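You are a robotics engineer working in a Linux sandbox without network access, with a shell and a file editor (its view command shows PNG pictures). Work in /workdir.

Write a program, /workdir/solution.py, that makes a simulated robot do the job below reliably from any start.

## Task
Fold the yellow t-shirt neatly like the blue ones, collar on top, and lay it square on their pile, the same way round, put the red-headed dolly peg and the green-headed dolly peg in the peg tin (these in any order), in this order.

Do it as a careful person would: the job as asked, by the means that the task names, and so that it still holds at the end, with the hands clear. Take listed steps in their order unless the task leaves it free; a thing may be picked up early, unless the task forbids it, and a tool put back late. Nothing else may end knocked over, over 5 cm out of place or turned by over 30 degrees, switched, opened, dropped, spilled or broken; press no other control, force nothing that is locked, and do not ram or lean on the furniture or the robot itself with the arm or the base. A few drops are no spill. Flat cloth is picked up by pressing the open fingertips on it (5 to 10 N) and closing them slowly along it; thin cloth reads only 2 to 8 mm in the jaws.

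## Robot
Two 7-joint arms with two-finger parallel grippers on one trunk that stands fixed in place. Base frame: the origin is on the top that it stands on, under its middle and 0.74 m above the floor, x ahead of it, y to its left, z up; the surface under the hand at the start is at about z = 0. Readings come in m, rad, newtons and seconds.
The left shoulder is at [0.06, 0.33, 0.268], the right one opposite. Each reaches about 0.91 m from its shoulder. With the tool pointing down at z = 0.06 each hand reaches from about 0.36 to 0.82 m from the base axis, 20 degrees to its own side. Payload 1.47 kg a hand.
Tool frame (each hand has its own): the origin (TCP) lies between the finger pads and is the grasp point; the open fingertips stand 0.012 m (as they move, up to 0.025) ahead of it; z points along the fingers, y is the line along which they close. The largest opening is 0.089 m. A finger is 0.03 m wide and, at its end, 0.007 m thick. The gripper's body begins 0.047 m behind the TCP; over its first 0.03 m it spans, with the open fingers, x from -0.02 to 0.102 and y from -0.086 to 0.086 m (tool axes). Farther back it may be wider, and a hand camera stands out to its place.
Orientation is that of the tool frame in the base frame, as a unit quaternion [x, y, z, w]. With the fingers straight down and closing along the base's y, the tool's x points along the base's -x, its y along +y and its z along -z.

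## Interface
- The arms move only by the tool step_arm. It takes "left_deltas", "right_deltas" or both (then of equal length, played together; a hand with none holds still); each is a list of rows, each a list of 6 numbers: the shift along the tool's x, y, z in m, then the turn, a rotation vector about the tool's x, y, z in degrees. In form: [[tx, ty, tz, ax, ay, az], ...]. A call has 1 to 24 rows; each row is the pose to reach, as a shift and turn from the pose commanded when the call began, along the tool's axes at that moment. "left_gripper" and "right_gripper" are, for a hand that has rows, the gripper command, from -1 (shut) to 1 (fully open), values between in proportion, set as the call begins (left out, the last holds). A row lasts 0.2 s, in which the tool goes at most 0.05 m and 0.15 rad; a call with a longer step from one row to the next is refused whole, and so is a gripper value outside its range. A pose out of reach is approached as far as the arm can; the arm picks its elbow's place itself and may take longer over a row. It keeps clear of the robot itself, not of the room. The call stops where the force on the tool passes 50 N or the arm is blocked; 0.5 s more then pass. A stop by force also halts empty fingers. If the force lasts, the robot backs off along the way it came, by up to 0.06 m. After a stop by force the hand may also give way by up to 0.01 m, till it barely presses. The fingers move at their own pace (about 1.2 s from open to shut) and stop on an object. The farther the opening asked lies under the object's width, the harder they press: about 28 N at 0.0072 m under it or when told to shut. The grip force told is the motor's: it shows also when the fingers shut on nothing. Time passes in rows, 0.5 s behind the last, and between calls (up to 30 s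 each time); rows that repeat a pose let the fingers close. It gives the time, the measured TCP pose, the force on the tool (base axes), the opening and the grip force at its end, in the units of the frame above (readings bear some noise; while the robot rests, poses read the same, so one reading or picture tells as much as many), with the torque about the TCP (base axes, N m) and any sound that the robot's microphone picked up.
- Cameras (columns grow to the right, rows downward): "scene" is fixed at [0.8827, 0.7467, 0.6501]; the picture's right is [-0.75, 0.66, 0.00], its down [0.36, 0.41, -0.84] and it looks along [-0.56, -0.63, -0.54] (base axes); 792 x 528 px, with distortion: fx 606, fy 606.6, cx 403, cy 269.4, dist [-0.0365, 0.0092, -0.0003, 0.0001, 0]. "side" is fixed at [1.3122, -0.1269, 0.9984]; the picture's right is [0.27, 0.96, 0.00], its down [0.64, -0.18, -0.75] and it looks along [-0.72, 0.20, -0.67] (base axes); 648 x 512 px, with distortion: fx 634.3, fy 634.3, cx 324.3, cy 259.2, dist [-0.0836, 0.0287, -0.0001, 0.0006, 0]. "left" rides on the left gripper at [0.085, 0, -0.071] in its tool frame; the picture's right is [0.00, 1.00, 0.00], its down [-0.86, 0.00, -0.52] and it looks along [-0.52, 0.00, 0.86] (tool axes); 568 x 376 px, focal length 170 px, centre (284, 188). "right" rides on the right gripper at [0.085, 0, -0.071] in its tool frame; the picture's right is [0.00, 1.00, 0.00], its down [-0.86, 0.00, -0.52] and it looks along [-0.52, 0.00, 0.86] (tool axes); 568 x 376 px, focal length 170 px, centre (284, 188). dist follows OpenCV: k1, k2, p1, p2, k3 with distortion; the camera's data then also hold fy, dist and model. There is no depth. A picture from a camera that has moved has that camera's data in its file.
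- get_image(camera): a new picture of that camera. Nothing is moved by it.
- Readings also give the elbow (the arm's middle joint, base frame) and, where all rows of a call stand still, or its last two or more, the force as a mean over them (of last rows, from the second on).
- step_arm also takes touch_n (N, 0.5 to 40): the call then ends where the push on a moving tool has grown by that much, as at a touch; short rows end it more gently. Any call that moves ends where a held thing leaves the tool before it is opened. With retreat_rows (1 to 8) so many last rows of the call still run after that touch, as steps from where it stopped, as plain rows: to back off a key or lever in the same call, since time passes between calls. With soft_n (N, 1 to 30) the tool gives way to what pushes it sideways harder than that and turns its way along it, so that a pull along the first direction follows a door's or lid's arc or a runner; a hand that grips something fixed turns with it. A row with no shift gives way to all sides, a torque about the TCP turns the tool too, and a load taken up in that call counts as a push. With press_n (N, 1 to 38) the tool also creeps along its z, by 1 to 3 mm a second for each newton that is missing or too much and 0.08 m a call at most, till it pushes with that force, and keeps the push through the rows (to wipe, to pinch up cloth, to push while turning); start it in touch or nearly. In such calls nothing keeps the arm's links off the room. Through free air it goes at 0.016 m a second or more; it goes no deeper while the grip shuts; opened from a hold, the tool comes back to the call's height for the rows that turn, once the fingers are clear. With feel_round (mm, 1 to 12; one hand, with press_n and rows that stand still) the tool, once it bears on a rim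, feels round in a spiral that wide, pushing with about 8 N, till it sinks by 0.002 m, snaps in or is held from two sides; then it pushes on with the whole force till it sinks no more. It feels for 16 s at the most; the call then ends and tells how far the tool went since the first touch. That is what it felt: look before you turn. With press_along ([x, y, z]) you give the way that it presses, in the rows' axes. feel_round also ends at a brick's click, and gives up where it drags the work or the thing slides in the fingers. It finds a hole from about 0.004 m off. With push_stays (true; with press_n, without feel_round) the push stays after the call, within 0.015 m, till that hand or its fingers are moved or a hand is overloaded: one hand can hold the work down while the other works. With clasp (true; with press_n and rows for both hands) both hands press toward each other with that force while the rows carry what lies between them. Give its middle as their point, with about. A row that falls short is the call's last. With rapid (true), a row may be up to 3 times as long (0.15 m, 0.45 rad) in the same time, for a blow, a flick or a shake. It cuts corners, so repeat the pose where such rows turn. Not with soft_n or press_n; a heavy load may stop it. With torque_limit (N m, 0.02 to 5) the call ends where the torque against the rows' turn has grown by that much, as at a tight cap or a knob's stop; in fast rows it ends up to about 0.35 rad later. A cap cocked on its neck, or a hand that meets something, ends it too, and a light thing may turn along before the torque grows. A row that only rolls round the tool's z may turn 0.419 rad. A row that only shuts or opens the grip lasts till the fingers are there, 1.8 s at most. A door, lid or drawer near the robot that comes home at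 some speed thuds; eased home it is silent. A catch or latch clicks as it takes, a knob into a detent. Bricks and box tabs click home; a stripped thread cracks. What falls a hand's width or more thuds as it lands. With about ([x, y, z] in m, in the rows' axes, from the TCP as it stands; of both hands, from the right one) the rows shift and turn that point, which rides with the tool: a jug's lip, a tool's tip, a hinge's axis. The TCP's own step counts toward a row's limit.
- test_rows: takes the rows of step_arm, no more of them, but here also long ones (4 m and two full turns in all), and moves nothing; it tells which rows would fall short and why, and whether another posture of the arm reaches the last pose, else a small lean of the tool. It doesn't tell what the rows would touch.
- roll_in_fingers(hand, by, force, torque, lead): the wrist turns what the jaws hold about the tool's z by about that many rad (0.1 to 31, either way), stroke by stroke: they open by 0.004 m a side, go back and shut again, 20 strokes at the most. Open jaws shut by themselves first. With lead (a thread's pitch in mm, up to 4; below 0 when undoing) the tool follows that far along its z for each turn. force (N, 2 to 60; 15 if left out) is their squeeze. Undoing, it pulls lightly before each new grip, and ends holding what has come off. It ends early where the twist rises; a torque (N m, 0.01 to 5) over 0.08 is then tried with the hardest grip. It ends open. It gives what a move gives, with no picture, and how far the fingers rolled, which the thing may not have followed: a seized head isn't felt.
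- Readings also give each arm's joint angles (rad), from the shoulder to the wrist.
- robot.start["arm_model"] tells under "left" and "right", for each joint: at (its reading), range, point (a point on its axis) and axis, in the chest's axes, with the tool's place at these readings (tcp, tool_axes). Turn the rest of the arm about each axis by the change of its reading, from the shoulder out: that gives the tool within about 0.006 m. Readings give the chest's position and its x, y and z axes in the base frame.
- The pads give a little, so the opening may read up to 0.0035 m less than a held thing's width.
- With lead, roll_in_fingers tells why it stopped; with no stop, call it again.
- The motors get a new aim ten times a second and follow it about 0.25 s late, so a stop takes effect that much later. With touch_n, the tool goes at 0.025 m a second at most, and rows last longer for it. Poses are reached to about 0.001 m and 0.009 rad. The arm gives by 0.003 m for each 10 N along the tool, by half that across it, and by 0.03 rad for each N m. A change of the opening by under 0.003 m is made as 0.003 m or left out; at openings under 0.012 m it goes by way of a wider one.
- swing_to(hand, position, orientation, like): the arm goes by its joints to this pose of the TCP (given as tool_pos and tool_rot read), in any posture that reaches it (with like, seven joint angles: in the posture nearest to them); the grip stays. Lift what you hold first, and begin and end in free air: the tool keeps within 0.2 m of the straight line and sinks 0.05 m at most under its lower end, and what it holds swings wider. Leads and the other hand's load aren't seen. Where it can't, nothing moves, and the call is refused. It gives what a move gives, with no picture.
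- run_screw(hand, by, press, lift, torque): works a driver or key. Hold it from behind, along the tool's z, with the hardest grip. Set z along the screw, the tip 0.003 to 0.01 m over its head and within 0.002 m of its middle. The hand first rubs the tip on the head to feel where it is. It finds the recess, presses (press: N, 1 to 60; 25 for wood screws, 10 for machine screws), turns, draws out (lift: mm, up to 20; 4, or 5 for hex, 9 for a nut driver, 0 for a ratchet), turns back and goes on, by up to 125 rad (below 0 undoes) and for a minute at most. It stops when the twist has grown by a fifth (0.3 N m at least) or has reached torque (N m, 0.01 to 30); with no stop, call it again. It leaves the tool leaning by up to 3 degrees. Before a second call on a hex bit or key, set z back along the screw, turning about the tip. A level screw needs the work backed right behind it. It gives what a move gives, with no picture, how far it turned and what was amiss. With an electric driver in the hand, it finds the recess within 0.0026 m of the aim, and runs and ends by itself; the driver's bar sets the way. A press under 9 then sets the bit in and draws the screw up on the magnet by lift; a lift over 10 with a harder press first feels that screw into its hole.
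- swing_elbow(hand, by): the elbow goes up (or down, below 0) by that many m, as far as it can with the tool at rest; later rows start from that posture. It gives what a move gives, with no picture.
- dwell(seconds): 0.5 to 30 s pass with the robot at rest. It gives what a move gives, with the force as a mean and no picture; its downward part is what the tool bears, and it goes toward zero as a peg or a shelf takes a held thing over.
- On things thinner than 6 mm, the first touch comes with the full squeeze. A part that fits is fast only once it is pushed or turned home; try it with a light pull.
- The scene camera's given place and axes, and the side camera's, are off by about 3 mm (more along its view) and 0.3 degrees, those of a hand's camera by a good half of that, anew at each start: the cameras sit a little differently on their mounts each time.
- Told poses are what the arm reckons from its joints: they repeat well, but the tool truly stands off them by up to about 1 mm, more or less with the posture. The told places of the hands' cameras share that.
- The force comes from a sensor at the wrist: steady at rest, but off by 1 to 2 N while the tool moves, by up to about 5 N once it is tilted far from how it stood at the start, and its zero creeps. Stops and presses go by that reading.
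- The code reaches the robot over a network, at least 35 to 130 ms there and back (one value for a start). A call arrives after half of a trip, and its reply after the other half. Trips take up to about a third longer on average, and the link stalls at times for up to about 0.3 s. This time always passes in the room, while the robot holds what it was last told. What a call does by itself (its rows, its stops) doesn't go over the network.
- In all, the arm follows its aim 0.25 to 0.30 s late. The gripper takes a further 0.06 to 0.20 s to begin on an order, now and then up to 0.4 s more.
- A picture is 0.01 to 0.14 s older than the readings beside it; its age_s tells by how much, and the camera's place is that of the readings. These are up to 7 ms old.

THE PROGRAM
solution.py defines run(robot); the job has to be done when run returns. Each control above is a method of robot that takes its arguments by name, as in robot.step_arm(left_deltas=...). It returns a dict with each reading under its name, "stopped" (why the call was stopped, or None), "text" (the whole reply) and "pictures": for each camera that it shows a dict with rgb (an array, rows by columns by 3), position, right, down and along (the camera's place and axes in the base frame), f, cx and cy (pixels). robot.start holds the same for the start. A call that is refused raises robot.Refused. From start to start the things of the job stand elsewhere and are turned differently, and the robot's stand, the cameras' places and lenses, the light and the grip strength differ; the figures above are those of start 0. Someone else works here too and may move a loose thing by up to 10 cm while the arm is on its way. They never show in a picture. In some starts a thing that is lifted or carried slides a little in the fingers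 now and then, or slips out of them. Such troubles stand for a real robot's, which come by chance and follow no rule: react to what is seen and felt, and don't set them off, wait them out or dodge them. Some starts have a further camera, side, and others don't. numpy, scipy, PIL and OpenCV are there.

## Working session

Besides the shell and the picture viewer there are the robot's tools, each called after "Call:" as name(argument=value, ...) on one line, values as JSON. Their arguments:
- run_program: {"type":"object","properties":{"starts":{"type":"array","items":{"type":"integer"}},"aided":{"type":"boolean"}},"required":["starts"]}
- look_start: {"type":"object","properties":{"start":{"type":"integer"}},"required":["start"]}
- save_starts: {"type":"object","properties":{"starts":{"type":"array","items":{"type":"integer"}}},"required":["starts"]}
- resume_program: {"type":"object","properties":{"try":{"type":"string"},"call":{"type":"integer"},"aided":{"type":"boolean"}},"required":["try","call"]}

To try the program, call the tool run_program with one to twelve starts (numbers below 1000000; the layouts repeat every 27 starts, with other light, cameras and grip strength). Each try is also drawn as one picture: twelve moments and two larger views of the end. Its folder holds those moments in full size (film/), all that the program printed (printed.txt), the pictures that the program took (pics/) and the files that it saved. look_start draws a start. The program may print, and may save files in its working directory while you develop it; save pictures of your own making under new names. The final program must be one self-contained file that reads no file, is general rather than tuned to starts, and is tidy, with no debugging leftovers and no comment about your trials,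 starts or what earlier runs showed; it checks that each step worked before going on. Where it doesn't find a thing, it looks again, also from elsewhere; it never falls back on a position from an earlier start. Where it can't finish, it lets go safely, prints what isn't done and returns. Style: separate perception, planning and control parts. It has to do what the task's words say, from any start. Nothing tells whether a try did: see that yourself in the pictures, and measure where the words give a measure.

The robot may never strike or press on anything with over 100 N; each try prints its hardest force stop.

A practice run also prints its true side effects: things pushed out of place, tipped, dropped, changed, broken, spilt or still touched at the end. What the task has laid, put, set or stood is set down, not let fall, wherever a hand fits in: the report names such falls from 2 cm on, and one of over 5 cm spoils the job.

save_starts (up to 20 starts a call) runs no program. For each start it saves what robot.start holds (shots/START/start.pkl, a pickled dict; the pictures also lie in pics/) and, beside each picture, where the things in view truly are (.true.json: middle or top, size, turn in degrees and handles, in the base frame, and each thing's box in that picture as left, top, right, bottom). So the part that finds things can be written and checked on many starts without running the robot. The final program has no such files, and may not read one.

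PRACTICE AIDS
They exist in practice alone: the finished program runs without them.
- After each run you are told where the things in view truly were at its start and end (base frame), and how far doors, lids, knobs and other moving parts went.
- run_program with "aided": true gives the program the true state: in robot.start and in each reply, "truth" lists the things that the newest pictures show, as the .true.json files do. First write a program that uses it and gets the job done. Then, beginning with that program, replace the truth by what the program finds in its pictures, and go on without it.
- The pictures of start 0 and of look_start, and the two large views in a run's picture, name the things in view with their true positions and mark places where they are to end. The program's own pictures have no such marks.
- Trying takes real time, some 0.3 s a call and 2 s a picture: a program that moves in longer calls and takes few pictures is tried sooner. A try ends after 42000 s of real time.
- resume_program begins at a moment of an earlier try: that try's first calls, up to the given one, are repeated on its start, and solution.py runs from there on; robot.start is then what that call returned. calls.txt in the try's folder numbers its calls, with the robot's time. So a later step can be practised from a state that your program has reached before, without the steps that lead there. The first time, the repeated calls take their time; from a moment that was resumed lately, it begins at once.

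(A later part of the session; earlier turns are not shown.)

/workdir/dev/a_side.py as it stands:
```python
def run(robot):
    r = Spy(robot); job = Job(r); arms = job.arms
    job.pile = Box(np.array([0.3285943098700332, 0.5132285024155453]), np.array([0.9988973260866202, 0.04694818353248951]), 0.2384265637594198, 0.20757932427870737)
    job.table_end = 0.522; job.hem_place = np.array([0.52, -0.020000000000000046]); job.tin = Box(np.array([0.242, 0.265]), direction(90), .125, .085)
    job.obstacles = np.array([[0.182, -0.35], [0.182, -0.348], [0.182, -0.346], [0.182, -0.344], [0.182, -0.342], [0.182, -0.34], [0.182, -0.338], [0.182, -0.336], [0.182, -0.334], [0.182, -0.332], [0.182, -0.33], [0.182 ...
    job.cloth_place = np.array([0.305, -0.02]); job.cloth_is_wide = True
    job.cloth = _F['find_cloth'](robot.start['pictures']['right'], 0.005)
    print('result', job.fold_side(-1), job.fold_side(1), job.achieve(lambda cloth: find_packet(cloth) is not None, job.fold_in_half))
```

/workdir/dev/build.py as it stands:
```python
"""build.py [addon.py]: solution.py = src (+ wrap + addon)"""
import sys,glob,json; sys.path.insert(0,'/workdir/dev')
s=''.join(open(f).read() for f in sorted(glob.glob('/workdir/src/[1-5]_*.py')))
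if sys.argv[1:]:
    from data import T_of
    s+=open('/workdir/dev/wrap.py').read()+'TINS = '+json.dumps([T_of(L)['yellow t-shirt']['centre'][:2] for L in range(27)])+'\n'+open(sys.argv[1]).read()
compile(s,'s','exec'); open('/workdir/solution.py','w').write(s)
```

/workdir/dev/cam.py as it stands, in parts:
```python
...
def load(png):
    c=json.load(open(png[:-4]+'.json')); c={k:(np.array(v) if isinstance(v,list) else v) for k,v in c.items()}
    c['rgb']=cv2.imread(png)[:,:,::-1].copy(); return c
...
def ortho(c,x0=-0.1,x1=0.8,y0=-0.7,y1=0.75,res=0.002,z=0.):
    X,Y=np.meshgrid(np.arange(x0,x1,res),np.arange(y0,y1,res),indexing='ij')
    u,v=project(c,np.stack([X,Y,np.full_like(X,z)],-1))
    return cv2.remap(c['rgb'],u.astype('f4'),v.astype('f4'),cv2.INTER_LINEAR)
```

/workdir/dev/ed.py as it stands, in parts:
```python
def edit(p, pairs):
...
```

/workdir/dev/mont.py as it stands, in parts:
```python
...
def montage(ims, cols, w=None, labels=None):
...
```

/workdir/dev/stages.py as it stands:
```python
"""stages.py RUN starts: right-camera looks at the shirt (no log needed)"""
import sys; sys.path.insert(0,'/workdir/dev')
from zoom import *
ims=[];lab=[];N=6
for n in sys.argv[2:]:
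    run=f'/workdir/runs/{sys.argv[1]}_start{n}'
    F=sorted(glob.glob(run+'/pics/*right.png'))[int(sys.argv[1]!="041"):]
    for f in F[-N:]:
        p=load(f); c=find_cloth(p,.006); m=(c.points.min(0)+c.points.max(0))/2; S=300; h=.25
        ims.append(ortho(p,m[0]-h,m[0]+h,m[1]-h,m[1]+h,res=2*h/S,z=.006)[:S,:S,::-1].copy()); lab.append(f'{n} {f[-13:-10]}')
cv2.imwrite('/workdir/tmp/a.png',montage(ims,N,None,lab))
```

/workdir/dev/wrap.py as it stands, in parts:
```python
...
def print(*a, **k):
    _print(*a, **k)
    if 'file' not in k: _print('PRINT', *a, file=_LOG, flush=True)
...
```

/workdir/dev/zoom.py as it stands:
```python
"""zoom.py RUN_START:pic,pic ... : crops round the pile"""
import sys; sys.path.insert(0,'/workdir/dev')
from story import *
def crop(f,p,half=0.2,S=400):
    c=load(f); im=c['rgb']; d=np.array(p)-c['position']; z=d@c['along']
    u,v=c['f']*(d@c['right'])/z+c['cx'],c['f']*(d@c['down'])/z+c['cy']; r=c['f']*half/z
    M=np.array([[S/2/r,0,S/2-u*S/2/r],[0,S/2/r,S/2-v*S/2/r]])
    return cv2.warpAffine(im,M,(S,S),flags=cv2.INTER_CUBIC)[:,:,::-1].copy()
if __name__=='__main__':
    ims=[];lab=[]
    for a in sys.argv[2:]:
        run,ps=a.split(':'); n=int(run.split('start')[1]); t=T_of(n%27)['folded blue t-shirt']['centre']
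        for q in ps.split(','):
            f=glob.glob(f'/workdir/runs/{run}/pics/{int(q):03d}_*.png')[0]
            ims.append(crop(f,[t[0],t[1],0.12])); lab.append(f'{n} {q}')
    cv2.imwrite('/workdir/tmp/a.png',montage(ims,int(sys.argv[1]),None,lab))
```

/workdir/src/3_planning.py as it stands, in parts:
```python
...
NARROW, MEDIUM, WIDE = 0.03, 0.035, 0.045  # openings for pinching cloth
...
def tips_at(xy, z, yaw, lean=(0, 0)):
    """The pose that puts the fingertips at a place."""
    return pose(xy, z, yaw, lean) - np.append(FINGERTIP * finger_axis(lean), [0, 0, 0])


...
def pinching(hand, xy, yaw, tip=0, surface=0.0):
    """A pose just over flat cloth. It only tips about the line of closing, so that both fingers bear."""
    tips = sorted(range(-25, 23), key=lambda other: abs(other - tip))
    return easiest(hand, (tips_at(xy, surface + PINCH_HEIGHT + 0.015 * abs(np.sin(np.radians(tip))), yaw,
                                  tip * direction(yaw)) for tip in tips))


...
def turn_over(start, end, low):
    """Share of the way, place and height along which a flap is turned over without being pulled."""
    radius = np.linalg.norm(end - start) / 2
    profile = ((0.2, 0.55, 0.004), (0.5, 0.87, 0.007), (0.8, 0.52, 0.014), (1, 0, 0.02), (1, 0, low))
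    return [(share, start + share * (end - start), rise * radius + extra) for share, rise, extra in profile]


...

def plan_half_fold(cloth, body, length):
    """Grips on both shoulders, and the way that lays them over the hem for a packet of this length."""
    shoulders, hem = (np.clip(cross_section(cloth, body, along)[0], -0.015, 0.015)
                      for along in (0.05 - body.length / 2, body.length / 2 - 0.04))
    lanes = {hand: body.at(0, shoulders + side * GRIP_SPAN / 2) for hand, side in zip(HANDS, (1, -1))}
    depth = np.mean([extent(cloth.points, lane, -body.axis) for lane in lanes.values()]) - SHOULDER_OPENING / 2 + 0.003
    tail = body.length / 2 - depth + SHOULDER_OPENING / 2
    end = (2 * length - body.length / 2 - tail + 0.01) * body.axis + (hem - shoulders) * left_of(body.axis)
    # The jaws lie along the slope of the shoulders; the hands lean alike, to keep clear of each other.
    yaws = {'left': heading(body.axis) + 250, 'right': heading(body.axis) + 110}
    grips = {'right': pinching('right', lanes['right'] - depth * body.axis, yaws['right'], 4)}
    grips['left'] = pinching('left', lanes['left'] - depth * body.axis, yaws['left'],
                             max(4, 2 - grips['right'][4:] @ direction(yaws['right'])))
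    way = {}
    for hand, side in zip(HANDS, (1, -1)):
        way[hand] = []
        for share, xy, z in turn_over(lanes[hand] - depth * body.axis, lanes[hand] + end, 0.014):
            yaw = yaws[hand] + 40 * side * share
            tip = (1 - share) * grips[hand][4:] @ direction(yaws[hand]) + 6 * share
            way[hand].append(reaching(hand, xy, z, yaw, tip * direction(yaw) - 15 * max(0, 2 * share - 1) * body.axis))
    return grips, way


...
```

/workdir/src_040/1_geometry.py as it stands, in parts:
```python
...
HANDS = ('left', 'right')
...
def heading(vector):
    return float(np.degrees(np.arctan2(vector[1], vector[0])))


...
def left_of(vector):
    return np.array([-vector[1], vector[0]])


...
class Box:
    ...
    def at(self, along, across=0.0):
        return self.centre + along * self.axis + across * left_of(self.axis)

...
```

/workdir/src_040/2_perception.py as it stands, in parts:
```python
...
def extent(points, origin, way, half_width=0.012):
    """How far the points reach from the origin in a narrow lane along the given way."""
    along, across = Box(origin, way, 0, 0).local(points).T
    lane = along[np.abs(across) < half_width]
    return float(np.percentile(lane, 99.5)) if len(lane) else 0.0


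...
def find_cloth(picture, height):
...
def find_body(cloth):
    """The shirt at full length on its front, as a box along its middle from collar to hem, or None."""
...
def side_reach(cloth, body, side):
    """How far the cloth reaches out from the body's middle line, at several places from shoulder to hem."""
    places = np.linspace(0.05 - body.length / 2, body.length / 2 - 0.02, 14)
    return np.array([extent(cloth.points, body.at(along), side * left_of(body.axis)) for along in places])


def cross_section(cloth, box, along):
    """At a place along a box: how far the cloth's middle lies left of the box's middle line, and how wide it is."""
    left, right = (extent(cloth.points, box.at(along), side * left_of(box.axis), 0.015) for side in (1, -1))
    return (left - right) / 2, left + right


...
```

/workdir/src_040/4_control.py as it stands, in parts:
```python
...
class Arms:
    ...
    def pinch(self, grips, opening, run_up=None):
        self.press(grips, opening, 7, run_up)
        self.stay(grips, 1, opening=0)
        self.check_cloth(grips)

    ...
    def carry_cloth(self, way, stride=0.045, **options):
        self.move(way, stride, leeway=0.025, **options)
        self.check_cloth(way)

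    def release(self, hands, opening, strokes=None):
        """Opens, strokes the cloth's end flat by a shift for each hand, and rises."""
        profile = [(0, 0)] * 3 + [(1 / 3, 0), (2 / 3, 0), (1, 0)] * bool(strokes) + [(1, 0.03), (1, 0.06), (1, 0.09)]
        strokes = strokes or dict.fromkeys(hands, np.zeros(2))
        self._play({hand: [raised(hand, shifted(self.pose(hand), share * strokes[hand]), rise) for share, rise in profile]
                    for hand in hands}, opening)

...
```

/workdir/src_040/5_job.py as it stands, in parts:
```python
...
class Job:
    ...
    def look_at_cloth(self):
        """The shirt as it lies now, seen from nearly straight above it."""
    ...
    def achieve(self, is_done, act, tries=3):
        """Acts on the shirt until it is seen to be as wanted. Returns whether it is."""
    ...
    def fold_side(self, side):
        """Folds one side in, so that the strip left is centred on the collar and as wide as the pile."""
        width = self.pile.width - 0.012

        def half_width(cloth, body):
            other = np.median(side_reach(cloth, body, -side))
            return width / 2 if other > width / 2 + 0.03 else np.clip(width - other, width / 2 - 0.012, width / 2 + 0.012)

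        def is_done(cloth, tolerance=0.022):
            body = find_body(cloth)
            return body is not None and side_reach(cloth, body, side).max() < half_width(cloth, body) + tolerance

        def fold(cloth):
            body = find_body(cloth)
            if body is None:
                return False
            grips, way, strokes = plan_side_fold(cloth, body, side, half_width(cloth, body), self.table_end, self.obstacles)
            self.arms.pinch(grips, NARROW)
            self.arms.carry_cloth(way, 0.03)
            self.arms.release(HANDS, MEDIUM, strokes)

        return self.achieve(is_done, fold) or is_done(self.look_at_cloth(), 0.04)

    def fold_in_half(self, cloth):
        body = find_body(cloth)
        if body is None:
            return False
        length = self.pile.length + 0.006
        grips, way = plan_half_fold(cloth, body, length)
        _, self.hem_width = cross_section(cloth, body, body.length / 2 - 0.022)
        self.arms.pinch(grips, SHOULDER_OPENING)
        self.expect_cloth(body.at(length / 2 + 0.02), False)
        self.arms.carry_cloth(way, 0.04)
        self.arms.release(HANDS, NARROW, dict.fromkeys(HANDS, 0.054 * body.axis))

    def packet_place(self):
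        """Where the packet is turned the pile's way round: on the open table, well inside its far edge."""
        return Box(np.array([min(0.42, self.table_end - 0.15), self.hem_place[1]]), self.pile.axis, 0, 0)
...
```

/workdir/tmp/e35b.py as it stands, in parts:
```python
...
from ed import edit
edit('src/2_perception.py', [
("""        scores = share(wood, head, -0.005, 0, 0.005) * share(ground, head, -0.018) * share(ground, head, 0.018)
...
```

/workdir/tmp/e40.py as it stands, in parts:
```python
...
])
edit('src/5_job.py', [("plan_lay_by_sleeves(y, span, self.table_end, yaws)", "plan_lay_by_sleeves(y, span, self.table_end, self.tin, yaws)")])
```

View /workdir/tmp/b.png

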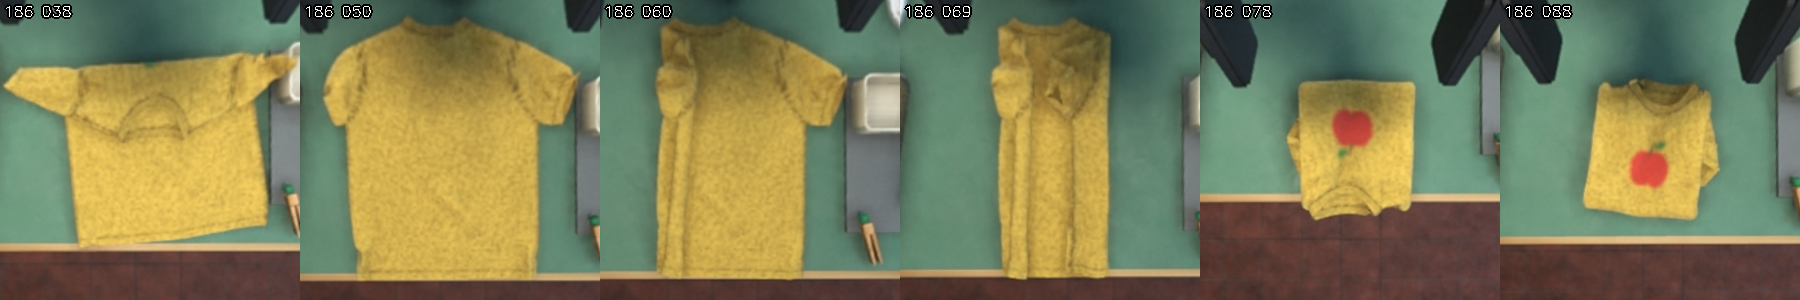

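View /workdir/tmp/a.png

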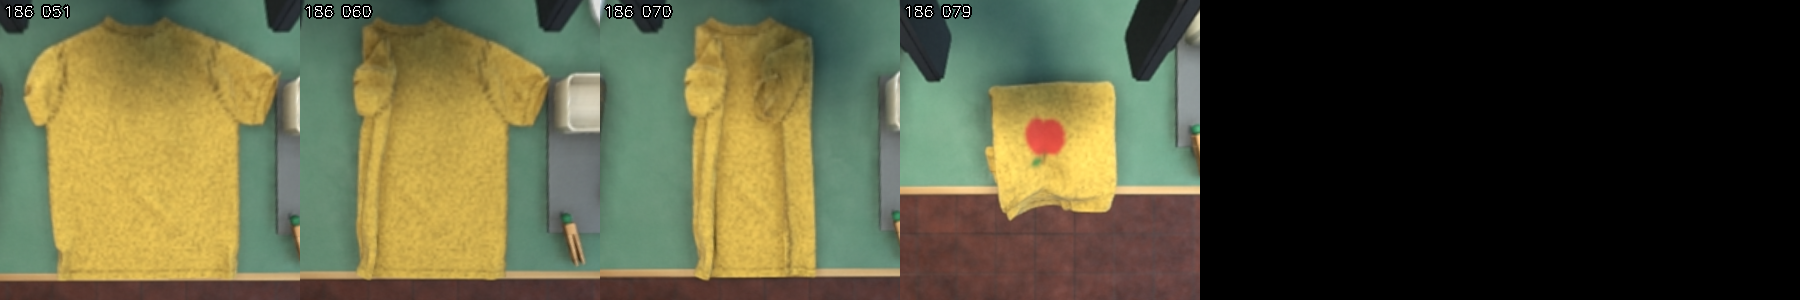

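```bash
cd /workdir && head -c 6000 runs/041_start186/log.txt; echo; cat tmp/t6.py
```

```text
[13s t=85.7 c1] fold_side/fold/pinch/press l:[ 0.48  -0.153  0.032] F[0.4 0.3 0.3] w29.6 q[0.6 0.9 0.4] r:[ 0.192 -0.196  0.033] F[ 0.1 -0.4  0.5] w30.4 q[ 1.3 -0.5 -0.5] 
[24s t=87.0 c2] fold_side/fold/pinch/press/stay l:[ 0.481 -0.154  0.027] F[-1.2  0.8  6.9] w30.0 q[0.6 0.9 0.4] r:[ 0.193 -0.196  0.03 ] F[ 0.2 -1.7  7.7] w30.8 q[ 1.3 -0.5 -0.5] 
[45s t=88.8 c3] fold_side/fold/pinch/stay l:[ 0.481 -0.155  0.027] F[-0.2  0.2  6.6] w3.6 q[0.6 0.9 0.4] r:[ 0.194 -0.196  0.03 ] F[ 2.  -0.6  8. ] w4.7 q[ 1.3 -0.5 -0.5] 
[71s t=91.1 c4] fold_side/fold/carry_cloth l:[ 0.48  -0.118  0.04 ] F[-0.9  0.6  0.7] w3.6 q[0.5 0.8 0.4] r:[ 0.191 -0.095  0.04 ] F[ 0.8 -0.4  0.5] w4.7 q[ 1.5 -0.1 -0.4] 
[97s t=94.2 c5] fold_side/fold/release l:[ 0.479 -0.086  0.129] F[ 0.   0.1 -0.5] w34.4 q[0.4 0.6 0.5] r:[ 0.191 -0.096  0.13 ] F[ 0.2 -0.1  0.3] w34.8 q[ 1.5 -0.4 -0.4] 
[101s t=96.0 c6] fold_side/look_at_cloth/search/look_from l:[0.35  0.299 0.27 ] F[-0.1 -0.1 -0.1] w88.3 q[-0.  -0.7  0.1] r:[ 0.269 -0.018  0.359] F[-0.2  0.  -0.2] w88.3 q[ 1.2 -0.4 -0. ] 
     truth yellow t-shirt {'centre': [0.296, -0.01, 0.007], 'corners': [[0.088, -0.091, 0.002], [0.516, -0.117, 0.007], [0.525, 0.125, 0.002], [0.185, 0.194, 0.012]], 'own_corners': [[0.525, 0.125, 0.002], [0.51, -0.123, 0.019], [0.208, -0.093, 0.009], [0.197, 0.187, 0.011]], 'neck': [0.101, -0.039, 0.002], 'lies_open': 0.74, 'top_z': 0.033}
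     truth red-headed dolly peg {'centre': [0.36, 0.306, 0.016], 'yaw': 163.0, 'tilt': 0}
     truth green-headed dolly peg {'centre': [0.457, 0.23, 0.015], 'yaw': -161.0, 'tilt': 9}
     truth peg tin {'centre': [0.242, 0.265, 0.031], 'yaw': 90.0, 'tilt': 0}
     truth folded blue t-shirt {'centre': [0.329, 0.502, 0.039], 'yaw': 92.0, 'tilt': 0}
   c7 photo right
       find_cloth  cloth area 0.108 hem (0.518 0.003 a-0 L0.000 W0.239) body (0.308 -0.038 a-1 L0.423 W0.239) packet None cpu 0.05
[109s t=98.7 c8] fold_side/fold/pinch/press l:[0.201 0.163 0.03 ] F[0.2 0.4 0.4] w29.6 q[ 0.4 -0.4  0.6] r:[0.483 0.113 0.031] F[ 0.3 -0.1  0.3] w30.4 q[ 1.   0.7 -0.2] 
[123s t=99.9 c9] fold_side/fold/pinch/press/stay l:[0.201 0.162 0.028] F[-0.1  1.4  5.9] w30.0 q[ 0.4 -0.4  0.6] r:[0.484 0.114 0.027] F[-1.6 -1.1  7.4] w30.8 q[ 1.   0.7 -0.2] 
[205s t=105.6 c10] fold_side/fold/pinch/stay l:[0.201 0.161 0.028] F[0.3 1.3 8.3] w3.6 q[ 0.4 -0.4  0.6] r:[0.485 0.113 0.027] F[ 0.3 -1.6  7.2] w2.5 q[ 1.   0.7 -0.2] 
[236s t=108.1 c11] fold_side/fold/carry_cloth l:[0.197 0.017 0.042] F[ 0.1  0.7 -0.2] w3.2 q[ 0.2 -0.   0.9] r:[0.481 0.054 0.038] F[ 0.2 -0.1 -0.1] w2.5 q[ 0.9  0.6 -0.2] 
[264s t=111.2 c12] fold_side/fold/release l:[ 0.197 -0.013  0.132] F[-0.2 -0.2  0. ] w35.2 q[ 0.3 -0.3  0.9] r:[0.48  0.024 0.128] F[-0.1 -0.5 -0.2] w35.2 q[ 0.9  0.4 -0.2] 
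[269s t=112.7 c13] fold_side/look_at_cloth/search/look_from l:[0.351 0.334 0.272] F[-0.2  0.   0.4] w88.7 q[ 0.  -0.6 -0. ] r:[0.274 0.035 0.361] F[0.2 0.  0.1] w88.7 q[ 1.1 -0.3  0. ] 
     truth yellow t-shirt {'centre': [0.299, -0.024, 0.008], 'corners': [[0.124, 0.079, 0.005], [0.111, -0.11, 0.012], [0.522, -0.106, 0.006], [0.523, 0.087, 0.012]], 'own_corners': [[0.518, 0.044, 0.018], [0.516, -0.111, 0.018], [0.212, -0.092, 0.01], [0.201, 0.016, 0.017]], 'neck': [0.105, -0.036, 0.002], 'lies_open': 0.56, 'top_z': 0.033}
   c14 photo right
       find_cloth  cloth area 0.083 hem (0.523 -0.011 a1 L0.000 W0.193) body (0.312 -0.037 a0 L0.424 W0.193) packet None cpu 0.05
[279s t=115.9 c15] fold_in_half/pinch/press l:[0.127 0.05  0.03 ] F[-0.2  0.7  0.9] w42.0 q[ 0.3 -0.3  1.2] r:[ 0.128 -0.095  0.031] F[-0.2 -0.4  0.1] w42.0 q[ 1.2 -0.3  0.2] 
[295s t=117.1 c16] fold_in_half/pinch/press/stay l:[0.128 0.049 0.028] F[0.8 1.6 6.6] w42.4 q[ 0.3 -0.3  1.2] r:[ 0.128 -0.094  0.028] F[ 0.9 -1.6  6.2] w42.4 q[ 1.2 -0.3  0.2] 
[336s t=119.6 c17] fold_in_half/pinch/stay l:[0.129 0.047 0.029] F[1.4 0.4 8. ] w3.2 q[ 0.3 -0.3  1.2] r:[ 0.128 -0.093  0.029] F[0.9 0.8 6.8] w4.0 q[ 1.2 -0.3  0.2] 
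[394s t=123.7 c18] fold_in_half/carry_cloth l:[0.555 0.054 0.037] F[-0.2  0.1  0.8] w2.9 q[-0.   0.8  0.6] r:[ 0.556 -0.096  0.038] F[-0.3  0.2  0.6] w3.6 q[ 0.5  0.6 -0.2] 
[427s t=126.8 c19] fold_in_half/release l:[0.608 0.054 0.126] F[-0.1  0.2  0. ] w30.0 q[0.  0.8 0.6] r:[ 0.61  -0.096  0.127] F[ 0.  -0.3 -0.3] w29.6 q[ 0.5  0.7 -0.2] 
[433s t=128.8 c20] look_at_cloth/search/look_from l:[0.349 0.3   0.271] F[0.3 0.1 0.1] w88.7 q[-0.4 -0.7  0.4] r:[ 0.416 -0.037  0.275] F[-0.1 -0.1  0.2] w88.7 q[ 0.7 -0.3  0. ] 
     truth yellow t-shirt {'centre': [0.453, -0.016, 0.012], 'corners': [[0.348, 0.079, 0.023], [0.359, -0.108, 0.035], [0.574, -0.084, -0.017], [0.554, 0.085, -0.002]], 'own_corners': [[0.51, 0.05, 0.011], [0.513, -0.041, 0.017], [0.472, -0.092, 0.024], [0.491, 0.034, 0.015]], 'neck': [0.557, -0.034, -0.035], 'lies_open': 0.3, 'top_z': 0.042}
   c21 photo right
       find_cloth  cloth area 0.040 hem (0.554 -0.004 a4 L0.000 W0.161) body None packet (0.449 -0.009 a-173 L0.203 W0.204) cpu 0.05
PRINT result True True True

import sys; sys.path.insert(0,'/workdir/dev')
from zoom import *
ims=[];lab=[]
for run in sorted(glob.glob(f'/workdir/runs/{sys.argv[1]}_*')):
    n=int(run[-3:]); F=sorted(glob.glob(run+'/pics/*right.png'))[1:]
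    te,ob=find_room(load(F[0])); hp=plan_hem_place(te,ob)
    B=[]
    for f in F[1:]:
        c=find_cloth(load(f),.005); b=find_body(c)
        if b is not None and b.length>.4: B.append((f,c,b))
    f,c,b=B[-3]; s=f'{n} hem {hp.round(3)}'
    for k,side in ((-3,-1),(-2,1)):
        f,c,b=B[k]; out=side*left_of(b.axis); m=b.at(.1-b.length/2)
        edge,space=extent(c.points,m,out),room(ob,m,out)
        g,w,st=plan_side_fold(c,b,side,.09,te,ob); h='right' if side<0 else 'left'
        grip=(tips_of(g[h])[:2]-m)@out; end=(tips_of(w[h][-1])[:2]-m)@out
        r=side_reach(B[k+1][1],B[k+1][2],side)
        s+=' | edge %3.0f space %3.0f grip %3.0f end %3.0f yaw %4.0f sl %3.0f body %3.0f'%(edge*1e3,space*1e3,grip*1e3,end*1e3,g[h][3],r[:5].max()*1e3,np.median(r[5:])*1e3)
    print(s)
    for k in (-3,-1):
        f,c,b=B[k]; m=b.at(.1-b.length/2,-.1 if k==-3 else 0); S=230; h=.14
        ims.append(ortho(load(f),m[0]-h,m[0]+h,m[1]-h,m[1]+h,res=2*h/S,z=.006)[:S,:S,::-1].copy()); lab.append(f'{n} {f[-13:-10]}')
cv2.imwrite('/workdir/tmp/a.png',montage(ims,6,None,lab))
```

```bash
cd /workdir && ls runs/041_start186/film; cat dev/zoom.py | head -40
```

```text
00_0s.png
01_16s.png
02_21s.png
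03_32s.png
04_48s.png
05_62s.png
06_68s.png
07_86s.png
08_99s.png
09_113s.png
10_120s.png
11_129s.png
"""zoom.py RUN_START:pic,pic ... : crops round the pile"""
import sys; sys.path.insert(0,'/workdir/dev')
from story import *
def crop(f,p,half=0.2,S=400):
    c=load(f); im=c['rgb']; d=np.array(p)-c['position']; z=d@c['along']
    u,v=c['f']*(d@c['right'])/z+c['cx'],c['f']*(d@c['down'])/z+c['cy']; r=c['f']*half/z
    M=np.array([[S/2/r,0,S/2-u*S/2/r],[0,S/2/r,S/2-v*S/2/r]])
    return cv2.warpAffine(im,M,(S,S),flags=cv2.INTER_CUBIC)[:,:,::-1].copy()
if __name__=='__main__':
    ims=[];lab=[]
    for a in sys.argv[2:]:
        run,ps=a.split(':'); n=int(run.split('start')[1]); t=T_of(n%27)['folded blue t-shirt']['centre']
        for q in ps.split(','):
            f=glob.glob(f'/workdir/runs/{run}/pics/{int(q):03d}_*.png')[0]
            ims.append(crop(f,[t[0],t[1],0.12])); lab.append(f'{n} {q}')
    cv2.imwrite('/workdir/tmp/a.png',montage(ims,int(sys.argv[1]),None,lab))
```

```bash
cd /workdir && cp src_040/3_planning.py src/3_planning.py && python3 dev/build.py && cmp solution.py sol_040.py; cat tmp/t8.py; for r in 033 035 040; do python3 tmp/t8.py $r; done
```

```text
import sys; sys.path.insert(0,'/workdir/dev')
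from zoom import *
for R in sys.argv[1:]:
  for run in sorted(glob.glob(f'/workdir/runs/{R}_*')):
    F=sorted(glob.glob(run+'/pics/*right.png'))[2:]; out=[]
    for f in F:
        c=find_cloth(load(f),.005); b=find_body(c) if c else None
        if b is None: continue
        r,l=side_reach(c,b,-1)*1e3,side_reach(c,b,1)*1e3
        out.append('R%3.0f %3.0f %3.0f L%3.0f %3.0f %3.0f'%(r[:4].max(),r[5:9].mean(),r[-3:].mean(),l[:4].max(),l[5:9].mean(),l[-3:].mean()))
    print(run[-3:],' | '.join(out[-3:]))
135 R187 152 151 L207 167 155 | R 93  95  96 L205 166 157 | R 91  95  93 L 87  88  87
136 R 83  87  82 L193 157 153 | R 88  88  83 L 92  92  97 | R 88  86  79 L 92  95 101
137 R179 155 148 L236 164 159 | R 91  90  79 L233 165 151 | R 93  90  76 L 97 100 101
138 R198 155 150 L194 160 151 | R 82  79  79 L197 163 161 | R 81  82  81 L 99  97  97
139 R193 155 144 L196 160 155 | R 89  90  90 L196 158 152 | R 88  92  94 L 90  88  87
140 R181 152 148 L205 167 162 | R104  95  92 L202 165 164 | R109 101  95 L 79  73  71
141 R200 151 154 L208 166 160 | R 90  86  85 L204 162 160 | R 89  87  86 L 93  95  91
142 R192 151 143 L198 164 157 | R 90  81  80 L197 163 162 | R 87  83  82 L103  99  92
143 R201 161 158 L194 155 147 | R 81  83  82 L200 159 158 | R 88  91  88 L 94  89  88
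144 R197 157 144 L193 155 152 | R 87  91  80 L196 156 151 | R 84  86  74 L 92  96 104
145 R194 163 162 L190 156 149 | R 87  87  81 L196 160 155 | R 89  92  86 L 89  88  87
146 R193 153 152 L197 161 156 | R 90  86  70 L197 159 157 | R 92  84  66 L 89  93  98
147 R 84  87  86 L 86  88  86 | R 73  59  53 L104 117 121 | R 99  81  74 L 82  95  98
148 R182 157 153 L198 162 158 | R 87  85  84 L197 161 158 | R 85  85  86 L 99  95  95
149 R172 147 140 L240 168 163 | R 92  93  94 L239 163 160 | R 97 100 101 L 91  88  79
150 R200 160 157 L202 158 149 | R 87  87  83 L202 157 153 | R 86  86  79 L 98  98 106
151 R180 155 148 L212 163 145 | R 92  87  81 L211 160 150 | R 90  85  76 L 98  98  93
152 R202 163 161 L193 156 145 | R 89  94  95 L193 153 142 | R 89  93  91 L 90  89  88
153 R183 152 146 L239 166 154 | R 88  92  96 L236 167 158 | R 91  95  99 L 87  84  82
154 R191 153 149 L195 165 161 | R100 101 101 L191 158 152 | R 95  96  92 L 79  77  78
155 R189 159 154 L195 158 150 | R 87  88  85 L197 158 154 | R 90  90  87 L 86  88  93
156 R192 157 146 L198 158 153 | R 91  91  86 L197 153 149 | R 96  92  84 L 86  86  85
157 R197 157 153 L196 158 153 | R 86  88  89 L196 156 150 | R 89  89  85 L 89  92 100
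159 R182 159 154 L196 161 151 | R 88  86  84 L198 164 162 | R 91  94  94 L 89  79  74
158 R197 161 157 L195 157 143 | R 88  90  90 L191 152 141 | R 86  87  83 L 94  98 103
160 R192 155 148 L196 161 153 | R 89  90  86 L194 159 151 | R 90  89  84 L 93  92  93
161 R198 153 148 L241 168 164 | R 93  93  94 L240 169 159 | R 96 101 104 L 90  85  80
162 R196 158 151 L196 163 159 | R 87  88  86 L198 161 159 | R 84  86  83 L 94  90  93
164 R183 154 144 L231 165 158 | R 88  89  91 L230 160 151 | R 87  85  84 L 95  98 100
165 R201 145 137 L247 169 165 | R103  96  85 L242 164 162 | R 97  92  81 L 91  89  89
167 R191 159 154 L194 160 156 | R 86  85  80 L194 158 152 | R 83  81  74 L 96  95  95
169 R195 140 140 L239 182 169 | R 99  96  96 L234 169 160 | R 97  96  95 L 96  90  88
173 R187 158 153 L198 158 152 | R 93  94  95 L199 155 148 | R 95  93  89 L 84  84  85
178 R212 158 155 L190 159 153 | R 86  86  84 L196 162 158 | R 90  92  91 L 88  88  87
180 R191 161 161 L207 157 144 | R 84  79  76 L217 162 160 | R 82  81  78 L107 102 100
186 R181 147 133 L230 169 165 | R 77  71  68 L231 171 172 | R 83  74  72 L108 106 102
```

```bash
cd /workdir && cat > tmp/t11.py <<'EOF'
import sys; sys.path.insert(0,'/workdir/dev')
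from zoom import *
ims=[];lab=[]
for R,ns in (('033',[137,140,146]),('035',[149,151,153]),('040',[161,164,165,169,180,186])):
  for n in ns:
    run=f'/workdir/runs/{R}_start{n}'
    F=sorted(glob.glob(run+'/pics/*right.png'))[2:]; B=[]; P=None
    for f in F:
        c=find_cloth(load(f),.005); b=find_body(c) if c else None
        if b is not None: B.append((f,c,b))
        elif B and P is None and c is not None: P=(f,c)
    f,c,b=B[-1]
    al=np.arange(0.02,0.24,0.015)-b.length/2
    print(n,'R',' '.join('%3.0f'%(1e3*extent(c.points,b.at(a),-left_of(b.axis),.007)) for a in al),' L',' '.join('%3.0f'%(1e3*extent(c.points,b.at(a),left_of(b.axis),.007)) for a in al))
    m=b.at(.12-b.length/2); S=300; h=.15
    ims.append(ortho(load(f),m[0]-h,m[0]+h,m[1]-h,m[1]+h,res=2*h/S,z=.006)[:S,:S,::-1].copy()); lab.append(f'{n} {f[-13:-10]}')
    f,c=P; m=c.points.mean(0)
    ims.append(ortho(load(f),m[0]-h,m[0]+h,m[1]-h,m[1]+h,res=2*h/S,z=.01)[:S,:S,::-1].copy()); lab.append(f'{n} {f[-13:-10]}')
cv2.imwrite('/workdir/tmp/a.png',montage(ims,6,None,lab))
EOF
python3 tmp/t11.py
```

```text
137 R  88  89  89  91  93  93  91  91  91  91  91  91  91  91  91  L  87  89  91  95  97  97  97  97  97  95  95  97  99  99  99
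140 R  81  87  89  97  99 101 107 109 109 109  99  97  99 101 101  L  75  79  79  77  77  75  75  77  75  75  73  73  73  73  73
146 R  91  91  92  92  89  89  88  86  87  85  86  85  85  84  84  L  87  88  88  89  89  90  88  89  87  88  88  90  91  92  94
149 R  93  96  95  98  97  97  95  95  96  96  99 100 101 100 100  L  87  92  91  90  91  91  90  89  89  88  87  88  88  89  88
151 R  87  89  90  89  88  86  86  85  85  85  85  86  86  86  86  L  89  95  96  98  98  98  99  97  97  97  99  98  98  98  98
153 R  83  86  90  90  89  88  90  91  90  92  91  93  94  94  95  L  81  85  86  86  87  86  86  85  85  84  83  83  84  84  83
161 R  90  93  93  94  96  94  95  95  95  96  96  98  99  99 100  L  82  86  88  91  90  90  89  87  87  86  86  86  85  85  84
164 R  79  83  87  87  87  85  85  85  85  83  85  85  87  85  85  L  93  95  95  95  95  95  95  95  95  95  95  97  97  97  97
165 R  91  95  97  97  95  95  95  95  95  95  95  95  93  93  91  L  87  91  91  91  91  91  91  91  89  89  89  89  89  89  89
169 R  91  95  95  97  98  97  97  97  97  95  95  95  97  97  97  L  90  98  96  96  94  94  94  92  92  92  92  90  90  90  90
180 R  81  81  83  83  81  81  82  82  80  80  82  82  82  82  82  L  95 106 107 107 105 107 106 104 104 102 102 104 102 102 102
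186 R  69  71  70  70  80  82  83  80  77  73  69  72  74  74  74  L 103 108 108 108 108 108 106 105 105 105 105 104 106 106 106
```

View /workdir/tmp/a.png

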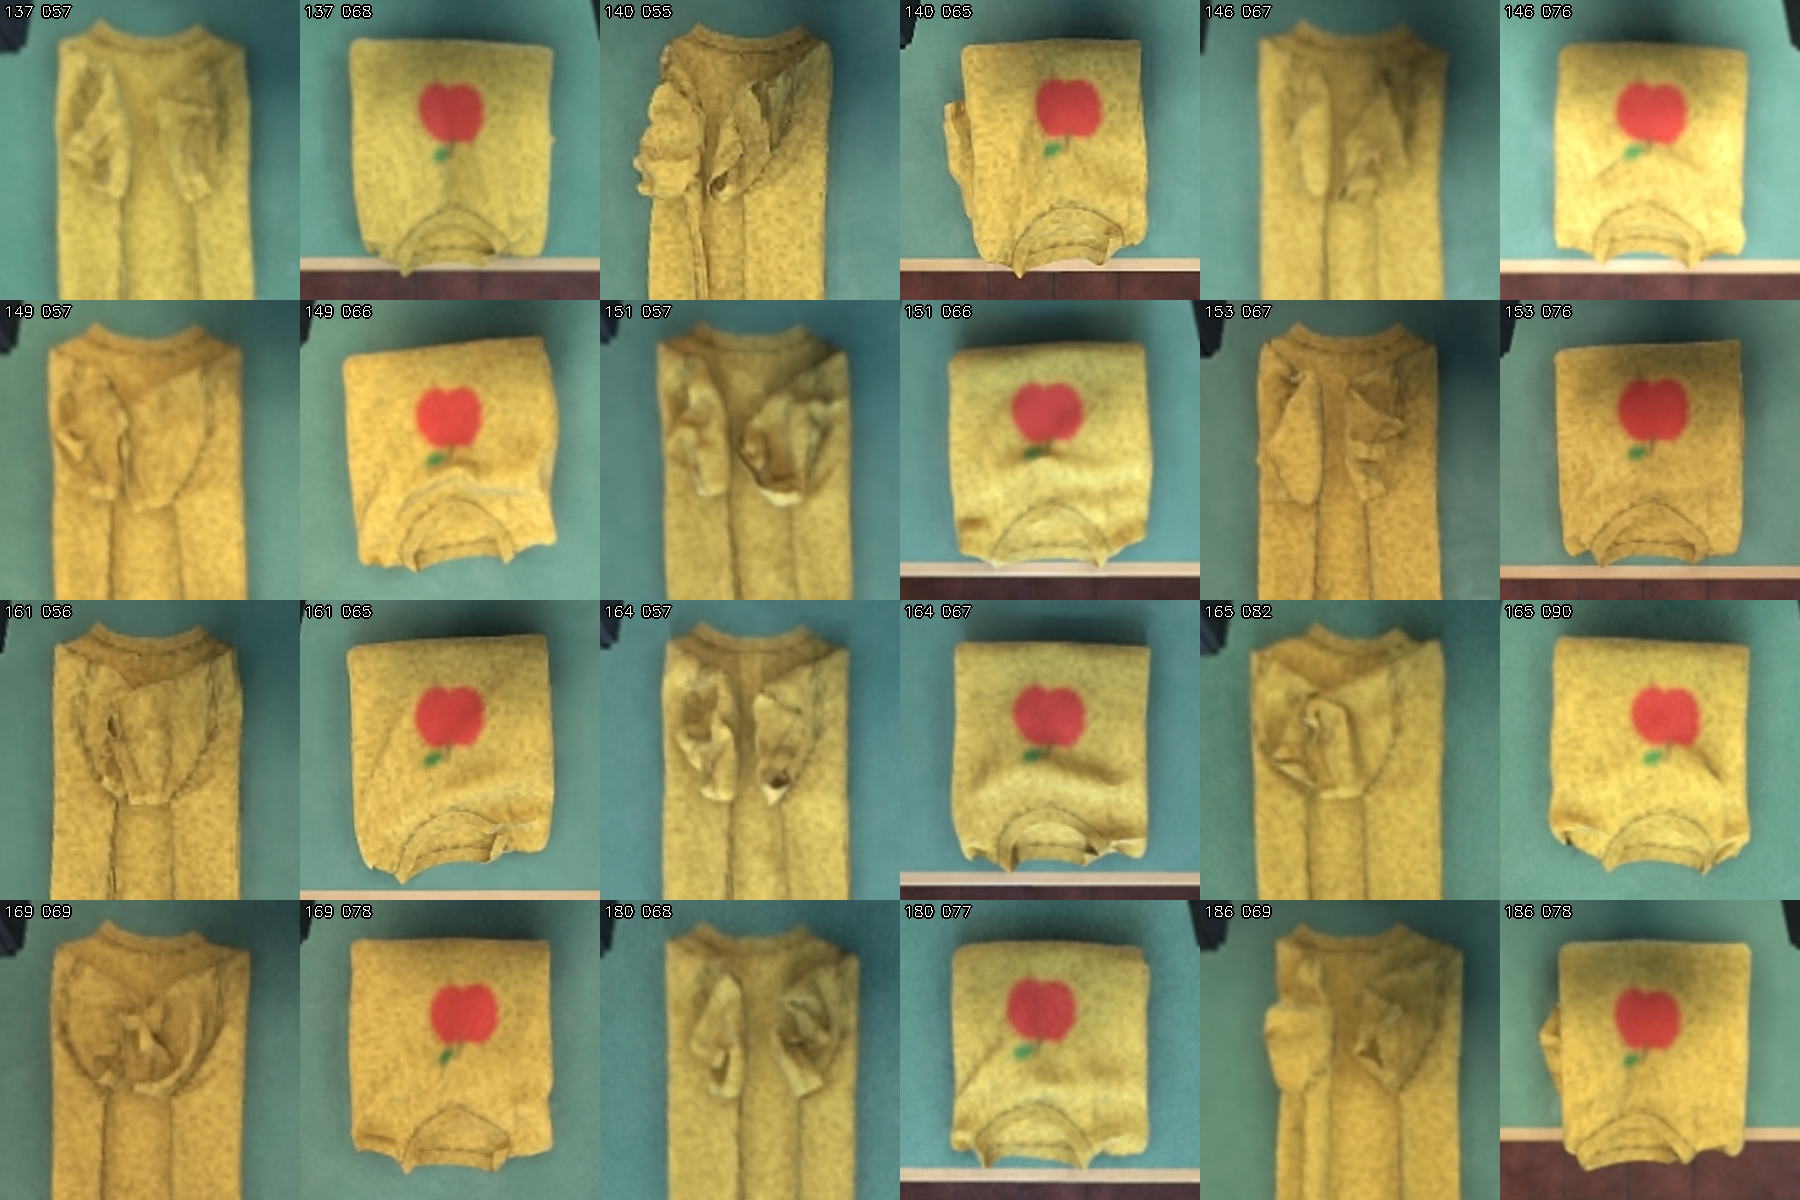

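```bash
cd /workdir && python3 - <<'EOF'
import sys; sys.path.insert(0,'dev')
from ed import edit
edit('src/2_perception.py',[('''def cross_section(cloth, box, along):''','''def sleeve_overhang(cloth, body, side):
    """How far a sleeve that has been folded in sticks out beyond the strip's own edge, and where along the body."""
    places = np.linspace(0.025, 0.205, 13) - body.length / 2
    reach = np.array([extent(cloth.points, body.at(along), side * left_of(body.axis), 0.007) for along in places])
    beyond = reach - np.linspace(reach[0], reach[-1], len(places))
    return beyond.max(), places[beyond >= beyond.max() - 0.004].mean()


def cross_section(cloth, box, along):''')])
edit('src/3_planning.py',[('''def plan_half_fold(cloth, body, length):''','''def plan_sleeve_tuck(cloth, body, side):
    """A grip on the end of a sleeve that has doubled back over the strip's edge, the way that turns it in, and a stroke."""
    hand, outward = HANDS[::side][0], side * left_of(body.axis)
    middle = body.at(sleeve_overhang(cloth, body, side)[1])
    start = middle + (extent(cloth.points, middle, outward) - 0.007) * outward
    grip = pinching(hand, start, heading(body.axis) + 180)
    way = [tips_at(xy, z + 0.008, grip[3], grip[4:]) for _, xy, z in turn_over(start, start - 0.055 * outward, 0.018)]
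    return {hand: grip}, {hand: way}, {hand: -0.02 * outward}


def plan_half_fold(cloth, body, length):''')])
edit('src/5_job.py',[('''        return self.achieve(is_done, fold) or is_done(self.look_at_cloth(), 0.04)
''','''        return self.achieve(is_done, fold) or is_done(self.look_at_cloth(), 0.04)

    def tuck_sleeve(self, side):
        """Turns a sleeve in once more if it sticks out of the strip."""
        def is_done(cloth):
            body = find_body(cloth)
            return body is None or sleeve_overhang(cloth, body, side)[0] < 0.009

        def tuck(cloth):
            grips, way, strokes = plan_sleeve_tuck(cloth, find_body(cloth), side)
            self.arms.pinch(grips, NARROW)
            self.arms.carry_cloth(way, 0.03)
            self.arms.release(grips, NARROW, strokes)

        self.achieve(is_done, tuck, 2)
''')])
s=open('dev/a_side.py').read()
s=s.replace("job.fold_side(-1), job.fold_side(1),","job.fold_side(-1), job.tuck_sleeve(-1), job.fold_side(1), job.tuck_sleeve(1),")
open('dev/a_side.py','w').write(s)
EOF
python3 dev/build.py && cat > tmp/t12.py <<'EOF'
import sys; sys.path.insert(0,'/workdir/dev')
from zoom import *
for R in sys.argv[1:]:
  for run in sorted(glob.glob(f'/workdir/runs/{R}_*')):
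    F=sorted(glob.glob(run+'/pics/*right.png')); out=[]
    for f in F:
        c=find_cloth(load(f),.005); b=find_body(c) if c else None
        if b is None: continue
        s=''
        for side in (-1,1):
            if side_reach(c,b,side).max()<.135:
                o,a=sleeve_overhang(c,b,side); s+=' %s%3.0f@%3.0f'%('R' if side<0 else 'L',o*1e3,(a+b.length/2)*1e3)
        if s: out.append(s)
    print(run[-3:],' |'.join(out))
EOF
python3 tmp/t12.py 033 035 040 041; python3 dev/build.py dev/a_side.py
```

```text
135  R  2@111 | R  1@115 L  0@115
136  R  0@115 | R  2@114 L  6@ 87 | R  3@115 L  4@105
137  R  3@115 | R  3@115 L  5@ 85
138  R  0@115 | R  0@115 L  2@115
139  R  3@115 | R  2@115 L  5@ 77
140  R 17@130 | R 19@122 L  3@115
141  R  2@111 | R  1@115 L  3@ 94
142  R  2@101 | R  0@112 L  4@ 85
143  R  3@111 | R  3@115 L  5@ 85
144  R  4@ 87 | R  5@ 78 L  4@104
145  R  3@115 | R  3@108 L  4@ 77
146  R  2@115 | R  2@110 L  0@115
147  R  1@115 | R  2@115 L  1@115 | R  2@120 L  3@115 | R 21@ 48 L  7@ 87
148  R  1@115 | R  2@115 L  2@107
149  R  1@115 | R  2@105 L  3@111
150  R  2@115 | R  2@115 L  2@102
151  R  2@105 | R  1@115 L  4@110
152  R  3@119 | R  4@109 L  3@ 98
153  R  4@ 73 | R  4@108 L  4@ 98
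154  R  2@115 | R  3@115 L  3@115
155  R  0@115 | R  0@115 L  2@108
156  R  1@115 | R  3@115 L  2@115
157  R  0@115 | R  0@115 L  2@115
159  R  1@115 | R  1@115 L  3@115
158  R  2@115 | R  0@115 L  2@115
160  R  3@115 | R  4@115 L  1@108
161  R  2@115 | R  1@115 L  7@ 77
162  R  2@115 | R  2@115 L  0@115
164  R  5@111 | R  5@ 77 L  2@115
165  R  4@115 | R  4@115 L  2@115
167  R  2@115 | R  0@115 L  3@ 96
169  R  4@115 | R  3@ 97 L  3@115
173  R  2@115 | R  4@115 L  3@107
178  R  2@115 | R  2@115 L  2@115
180  R  1@115 | R  2@115 L  6@ 92
186  R  6@100 | R 13@100 L  4@ 92
186  R 14@107 | R 16@107 L  7@ 85
```

```bash
cd /workdir && sed -i 's/job.fold_side(-1), job.tuck_sleeve(-1), job.fold_side(1), job.tuck_sleeve(1),/job.fold_side(-1), job.fold_side(1), job.tuck_sleeve(-1), job.tuck_sleeve(1),/' dev/a_side.py && python3 dev/build.py dev/a_side.py && tail -c 400 solution.py
```

```text
.496, 0.258], [0.496, 0.26], [0.496, 0.262], [0.496, 0.264], [0.496, 0.266]])
    job.cloth_place = np.array([0.305, -0.02]); job.cloth_is_wide = True
    job.cloth = _F['find_cloth'](robot.start['pictures']['right'], 0.005)
    print('result', job.fold_side(-1), job.fold_side(1), job.tuck_sleeve(-1), job.tuck_sleeve(1), job.achieve(lambda cloth: find_packet(cloth) is not None, job.fold_in_half))
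```

Call:
resume_program(try="040_start186", call=39, aided=true)

```text
start 186: the program ran to its end; ended at 148 s after 28 calls; force stops 0; side effects: none; picture: runs/042_start186/film.png
truly, at the start (base frame, m): yellow t-shirt middle [0.18, -0.033, 0.032], its own corners (two of the hem, then the upper outer ends) [[0.184, 0.047, 0.001], [0.184, -0.027, 0.001], [0.075, -0.071, 0.001], [0.263, 0.013, 0.001]], the middle of its top edge [0.148, -0.114, 0.005], 21% lying open; red-headed dolly peg middle [0.36, 0.306, 0.016], turned 163.0 degrees; peg tin top [0.242, 0.265, 0.012], turned 90.0 degrees; green-headed dolly peg middle [0.457, 0.23, 0.015], turned -161.0 degrees; folded blue t-shirt middle [0.329, 0.502, 0.039], turned 92.0 degrees; folded blue t-shirt middle [0.33, 0.51, 0.018], turned 90.0 degrees; peg board middle [0.32, 0.265, 0.004], turned 90.0 degrees; linen board middle [0.33, 0.507, 0.004], turned 91.0 degrees; peg tin middle [0.242, 0.265, 0.031], turned 90.0 degrees
truly, at the end (base frame, m): yellow t-shirt middle [0.457, -0.019, 0.012], its own corners (two of the hem, then the upper outer ends) [[0.516, 0.04, 0.014], [0.518, -0.044, 0.011], [0.488, -0.06, 0.009], [0.496, 0.031, 0.017]], the middle of its top edge [0.548, -0.038, -0.039], 28% lying open; red-headed dolly peg middle [0.36, 0.306, 0.016], turned 163.0 degrees; peg tin top [0.242, 0.265, 0.012], turned 90.0 degrees; green-headed dolly peg middle [0.457, 0.23, 0.015], turned -161.0 degrees; peg board middle [0.32, 0.265, 0.004], turned 90.0 degrees; peg tin middle [0.242, 0.265, 0.031], turned 90.0 degrees; folded blue t-shirt middle [0.329, 0.502, 0.039], turned 92.0 degrees; folded blue t-shirt middle [0.33, 0.51, 0.018], turned 90.0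 degrees; linen board middle [0.33, 0.507, 0.004], turned 91.0 degrees; ironing basket middle [0.313, -0.388, 0.04], turned 172.0 degrees
result True True None None True
```

```bash
cd /workdir && sed -i 's/\[int(sys.argv\[1\]!="041"):\]$/[int(os.path.exists(run+"\/pics\/000_right.png") or len(glob.glob(run+"\/pics\/*left.png"))>0):]/; s/^ims=\[\];lab=\[\];N=6/import os\nims=[];lab=[];N=6/' dev/stages.py && python3 dev/stages.py 042 186 && python3 tmp/t12.py 042 && grep -E "tuck" runs/042_start186/log.txt
```

```text
186  R 10@100 | R 12@100 L  9@ 85 | R  0@111 L  5@100
[261s t=117.4 c15] tuck_sleeve/tuck/pinch/press l:[0.351 0.336 0.268] F[-0.2  0.3  0. ] w88.7 q[-0.  -0.6  0. ] r:[ 0.201 -0.117  0.033] F[ 0.1 -0.7  3.5] w30.0 q[ 1.2 -0.3 -0.2] 
[276s t=118.7 c16] tuck_sleeve/tuck/pinch/press/stay l:[0.351 0.336 0.268] F[-0.1  0.6 -0.3] w88.7 q[-0.  -0.6  0. ] r:[ 0.201 -0.117  0.032] F[-0.2 -0.2  5.9] w30.4 q[ 1.2 -0.3 -0.2] 
[296s t=120.2 c17] tuck_sleeve/tuck/pinch/stay l:[0.351 0.336 0.268] F[-0.1  0.4 -0.1] w88.7 q[-0.  -0.6  0. ] r:[ 0.201 -0.117  0.031] F[-0.1  0.5  3.3] w2.9 q[ 1.2 -0.3 -0.2] 
[315s t=121.8 c18] tuck_sleeve/tuck/carry_cloth l:[0.351 0.336 0.268] F[-0.2  0.2  0. ] w88.7 q[-0.  -0.6  0. ] r:[ 0.2   -0.062  0.051] F[ 0.2 -0.3 -0.1] w2.9 q[ 1.2 -0.2 -0.1] 
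[338s t=124.9 c19] tuck_sleeve/tuck/release l:[0.351 0.336 0.268] F[-0.1  0.  -0.1] w88.7 q[-0.  -0.6  0. ] r:[ 0.199 -0.042  0.141] F[ 0.  -0.3 -0.1] w29.6 q[ 1.2 -0.4 -0.1] 
[340s t=126.4 c20] tuck_sleeve/look_at_cloth/search/look_from l:[0.35 0.3  0.27] F[0.1 0.2 0.4] w88.7 q[ 0.  -0.6  0.1] r:[ 0.278 -0.019  0.359] F[ 0.1  0.  -0.1] w88.7 q[ 1.2 -0.4 -0.1] 
```

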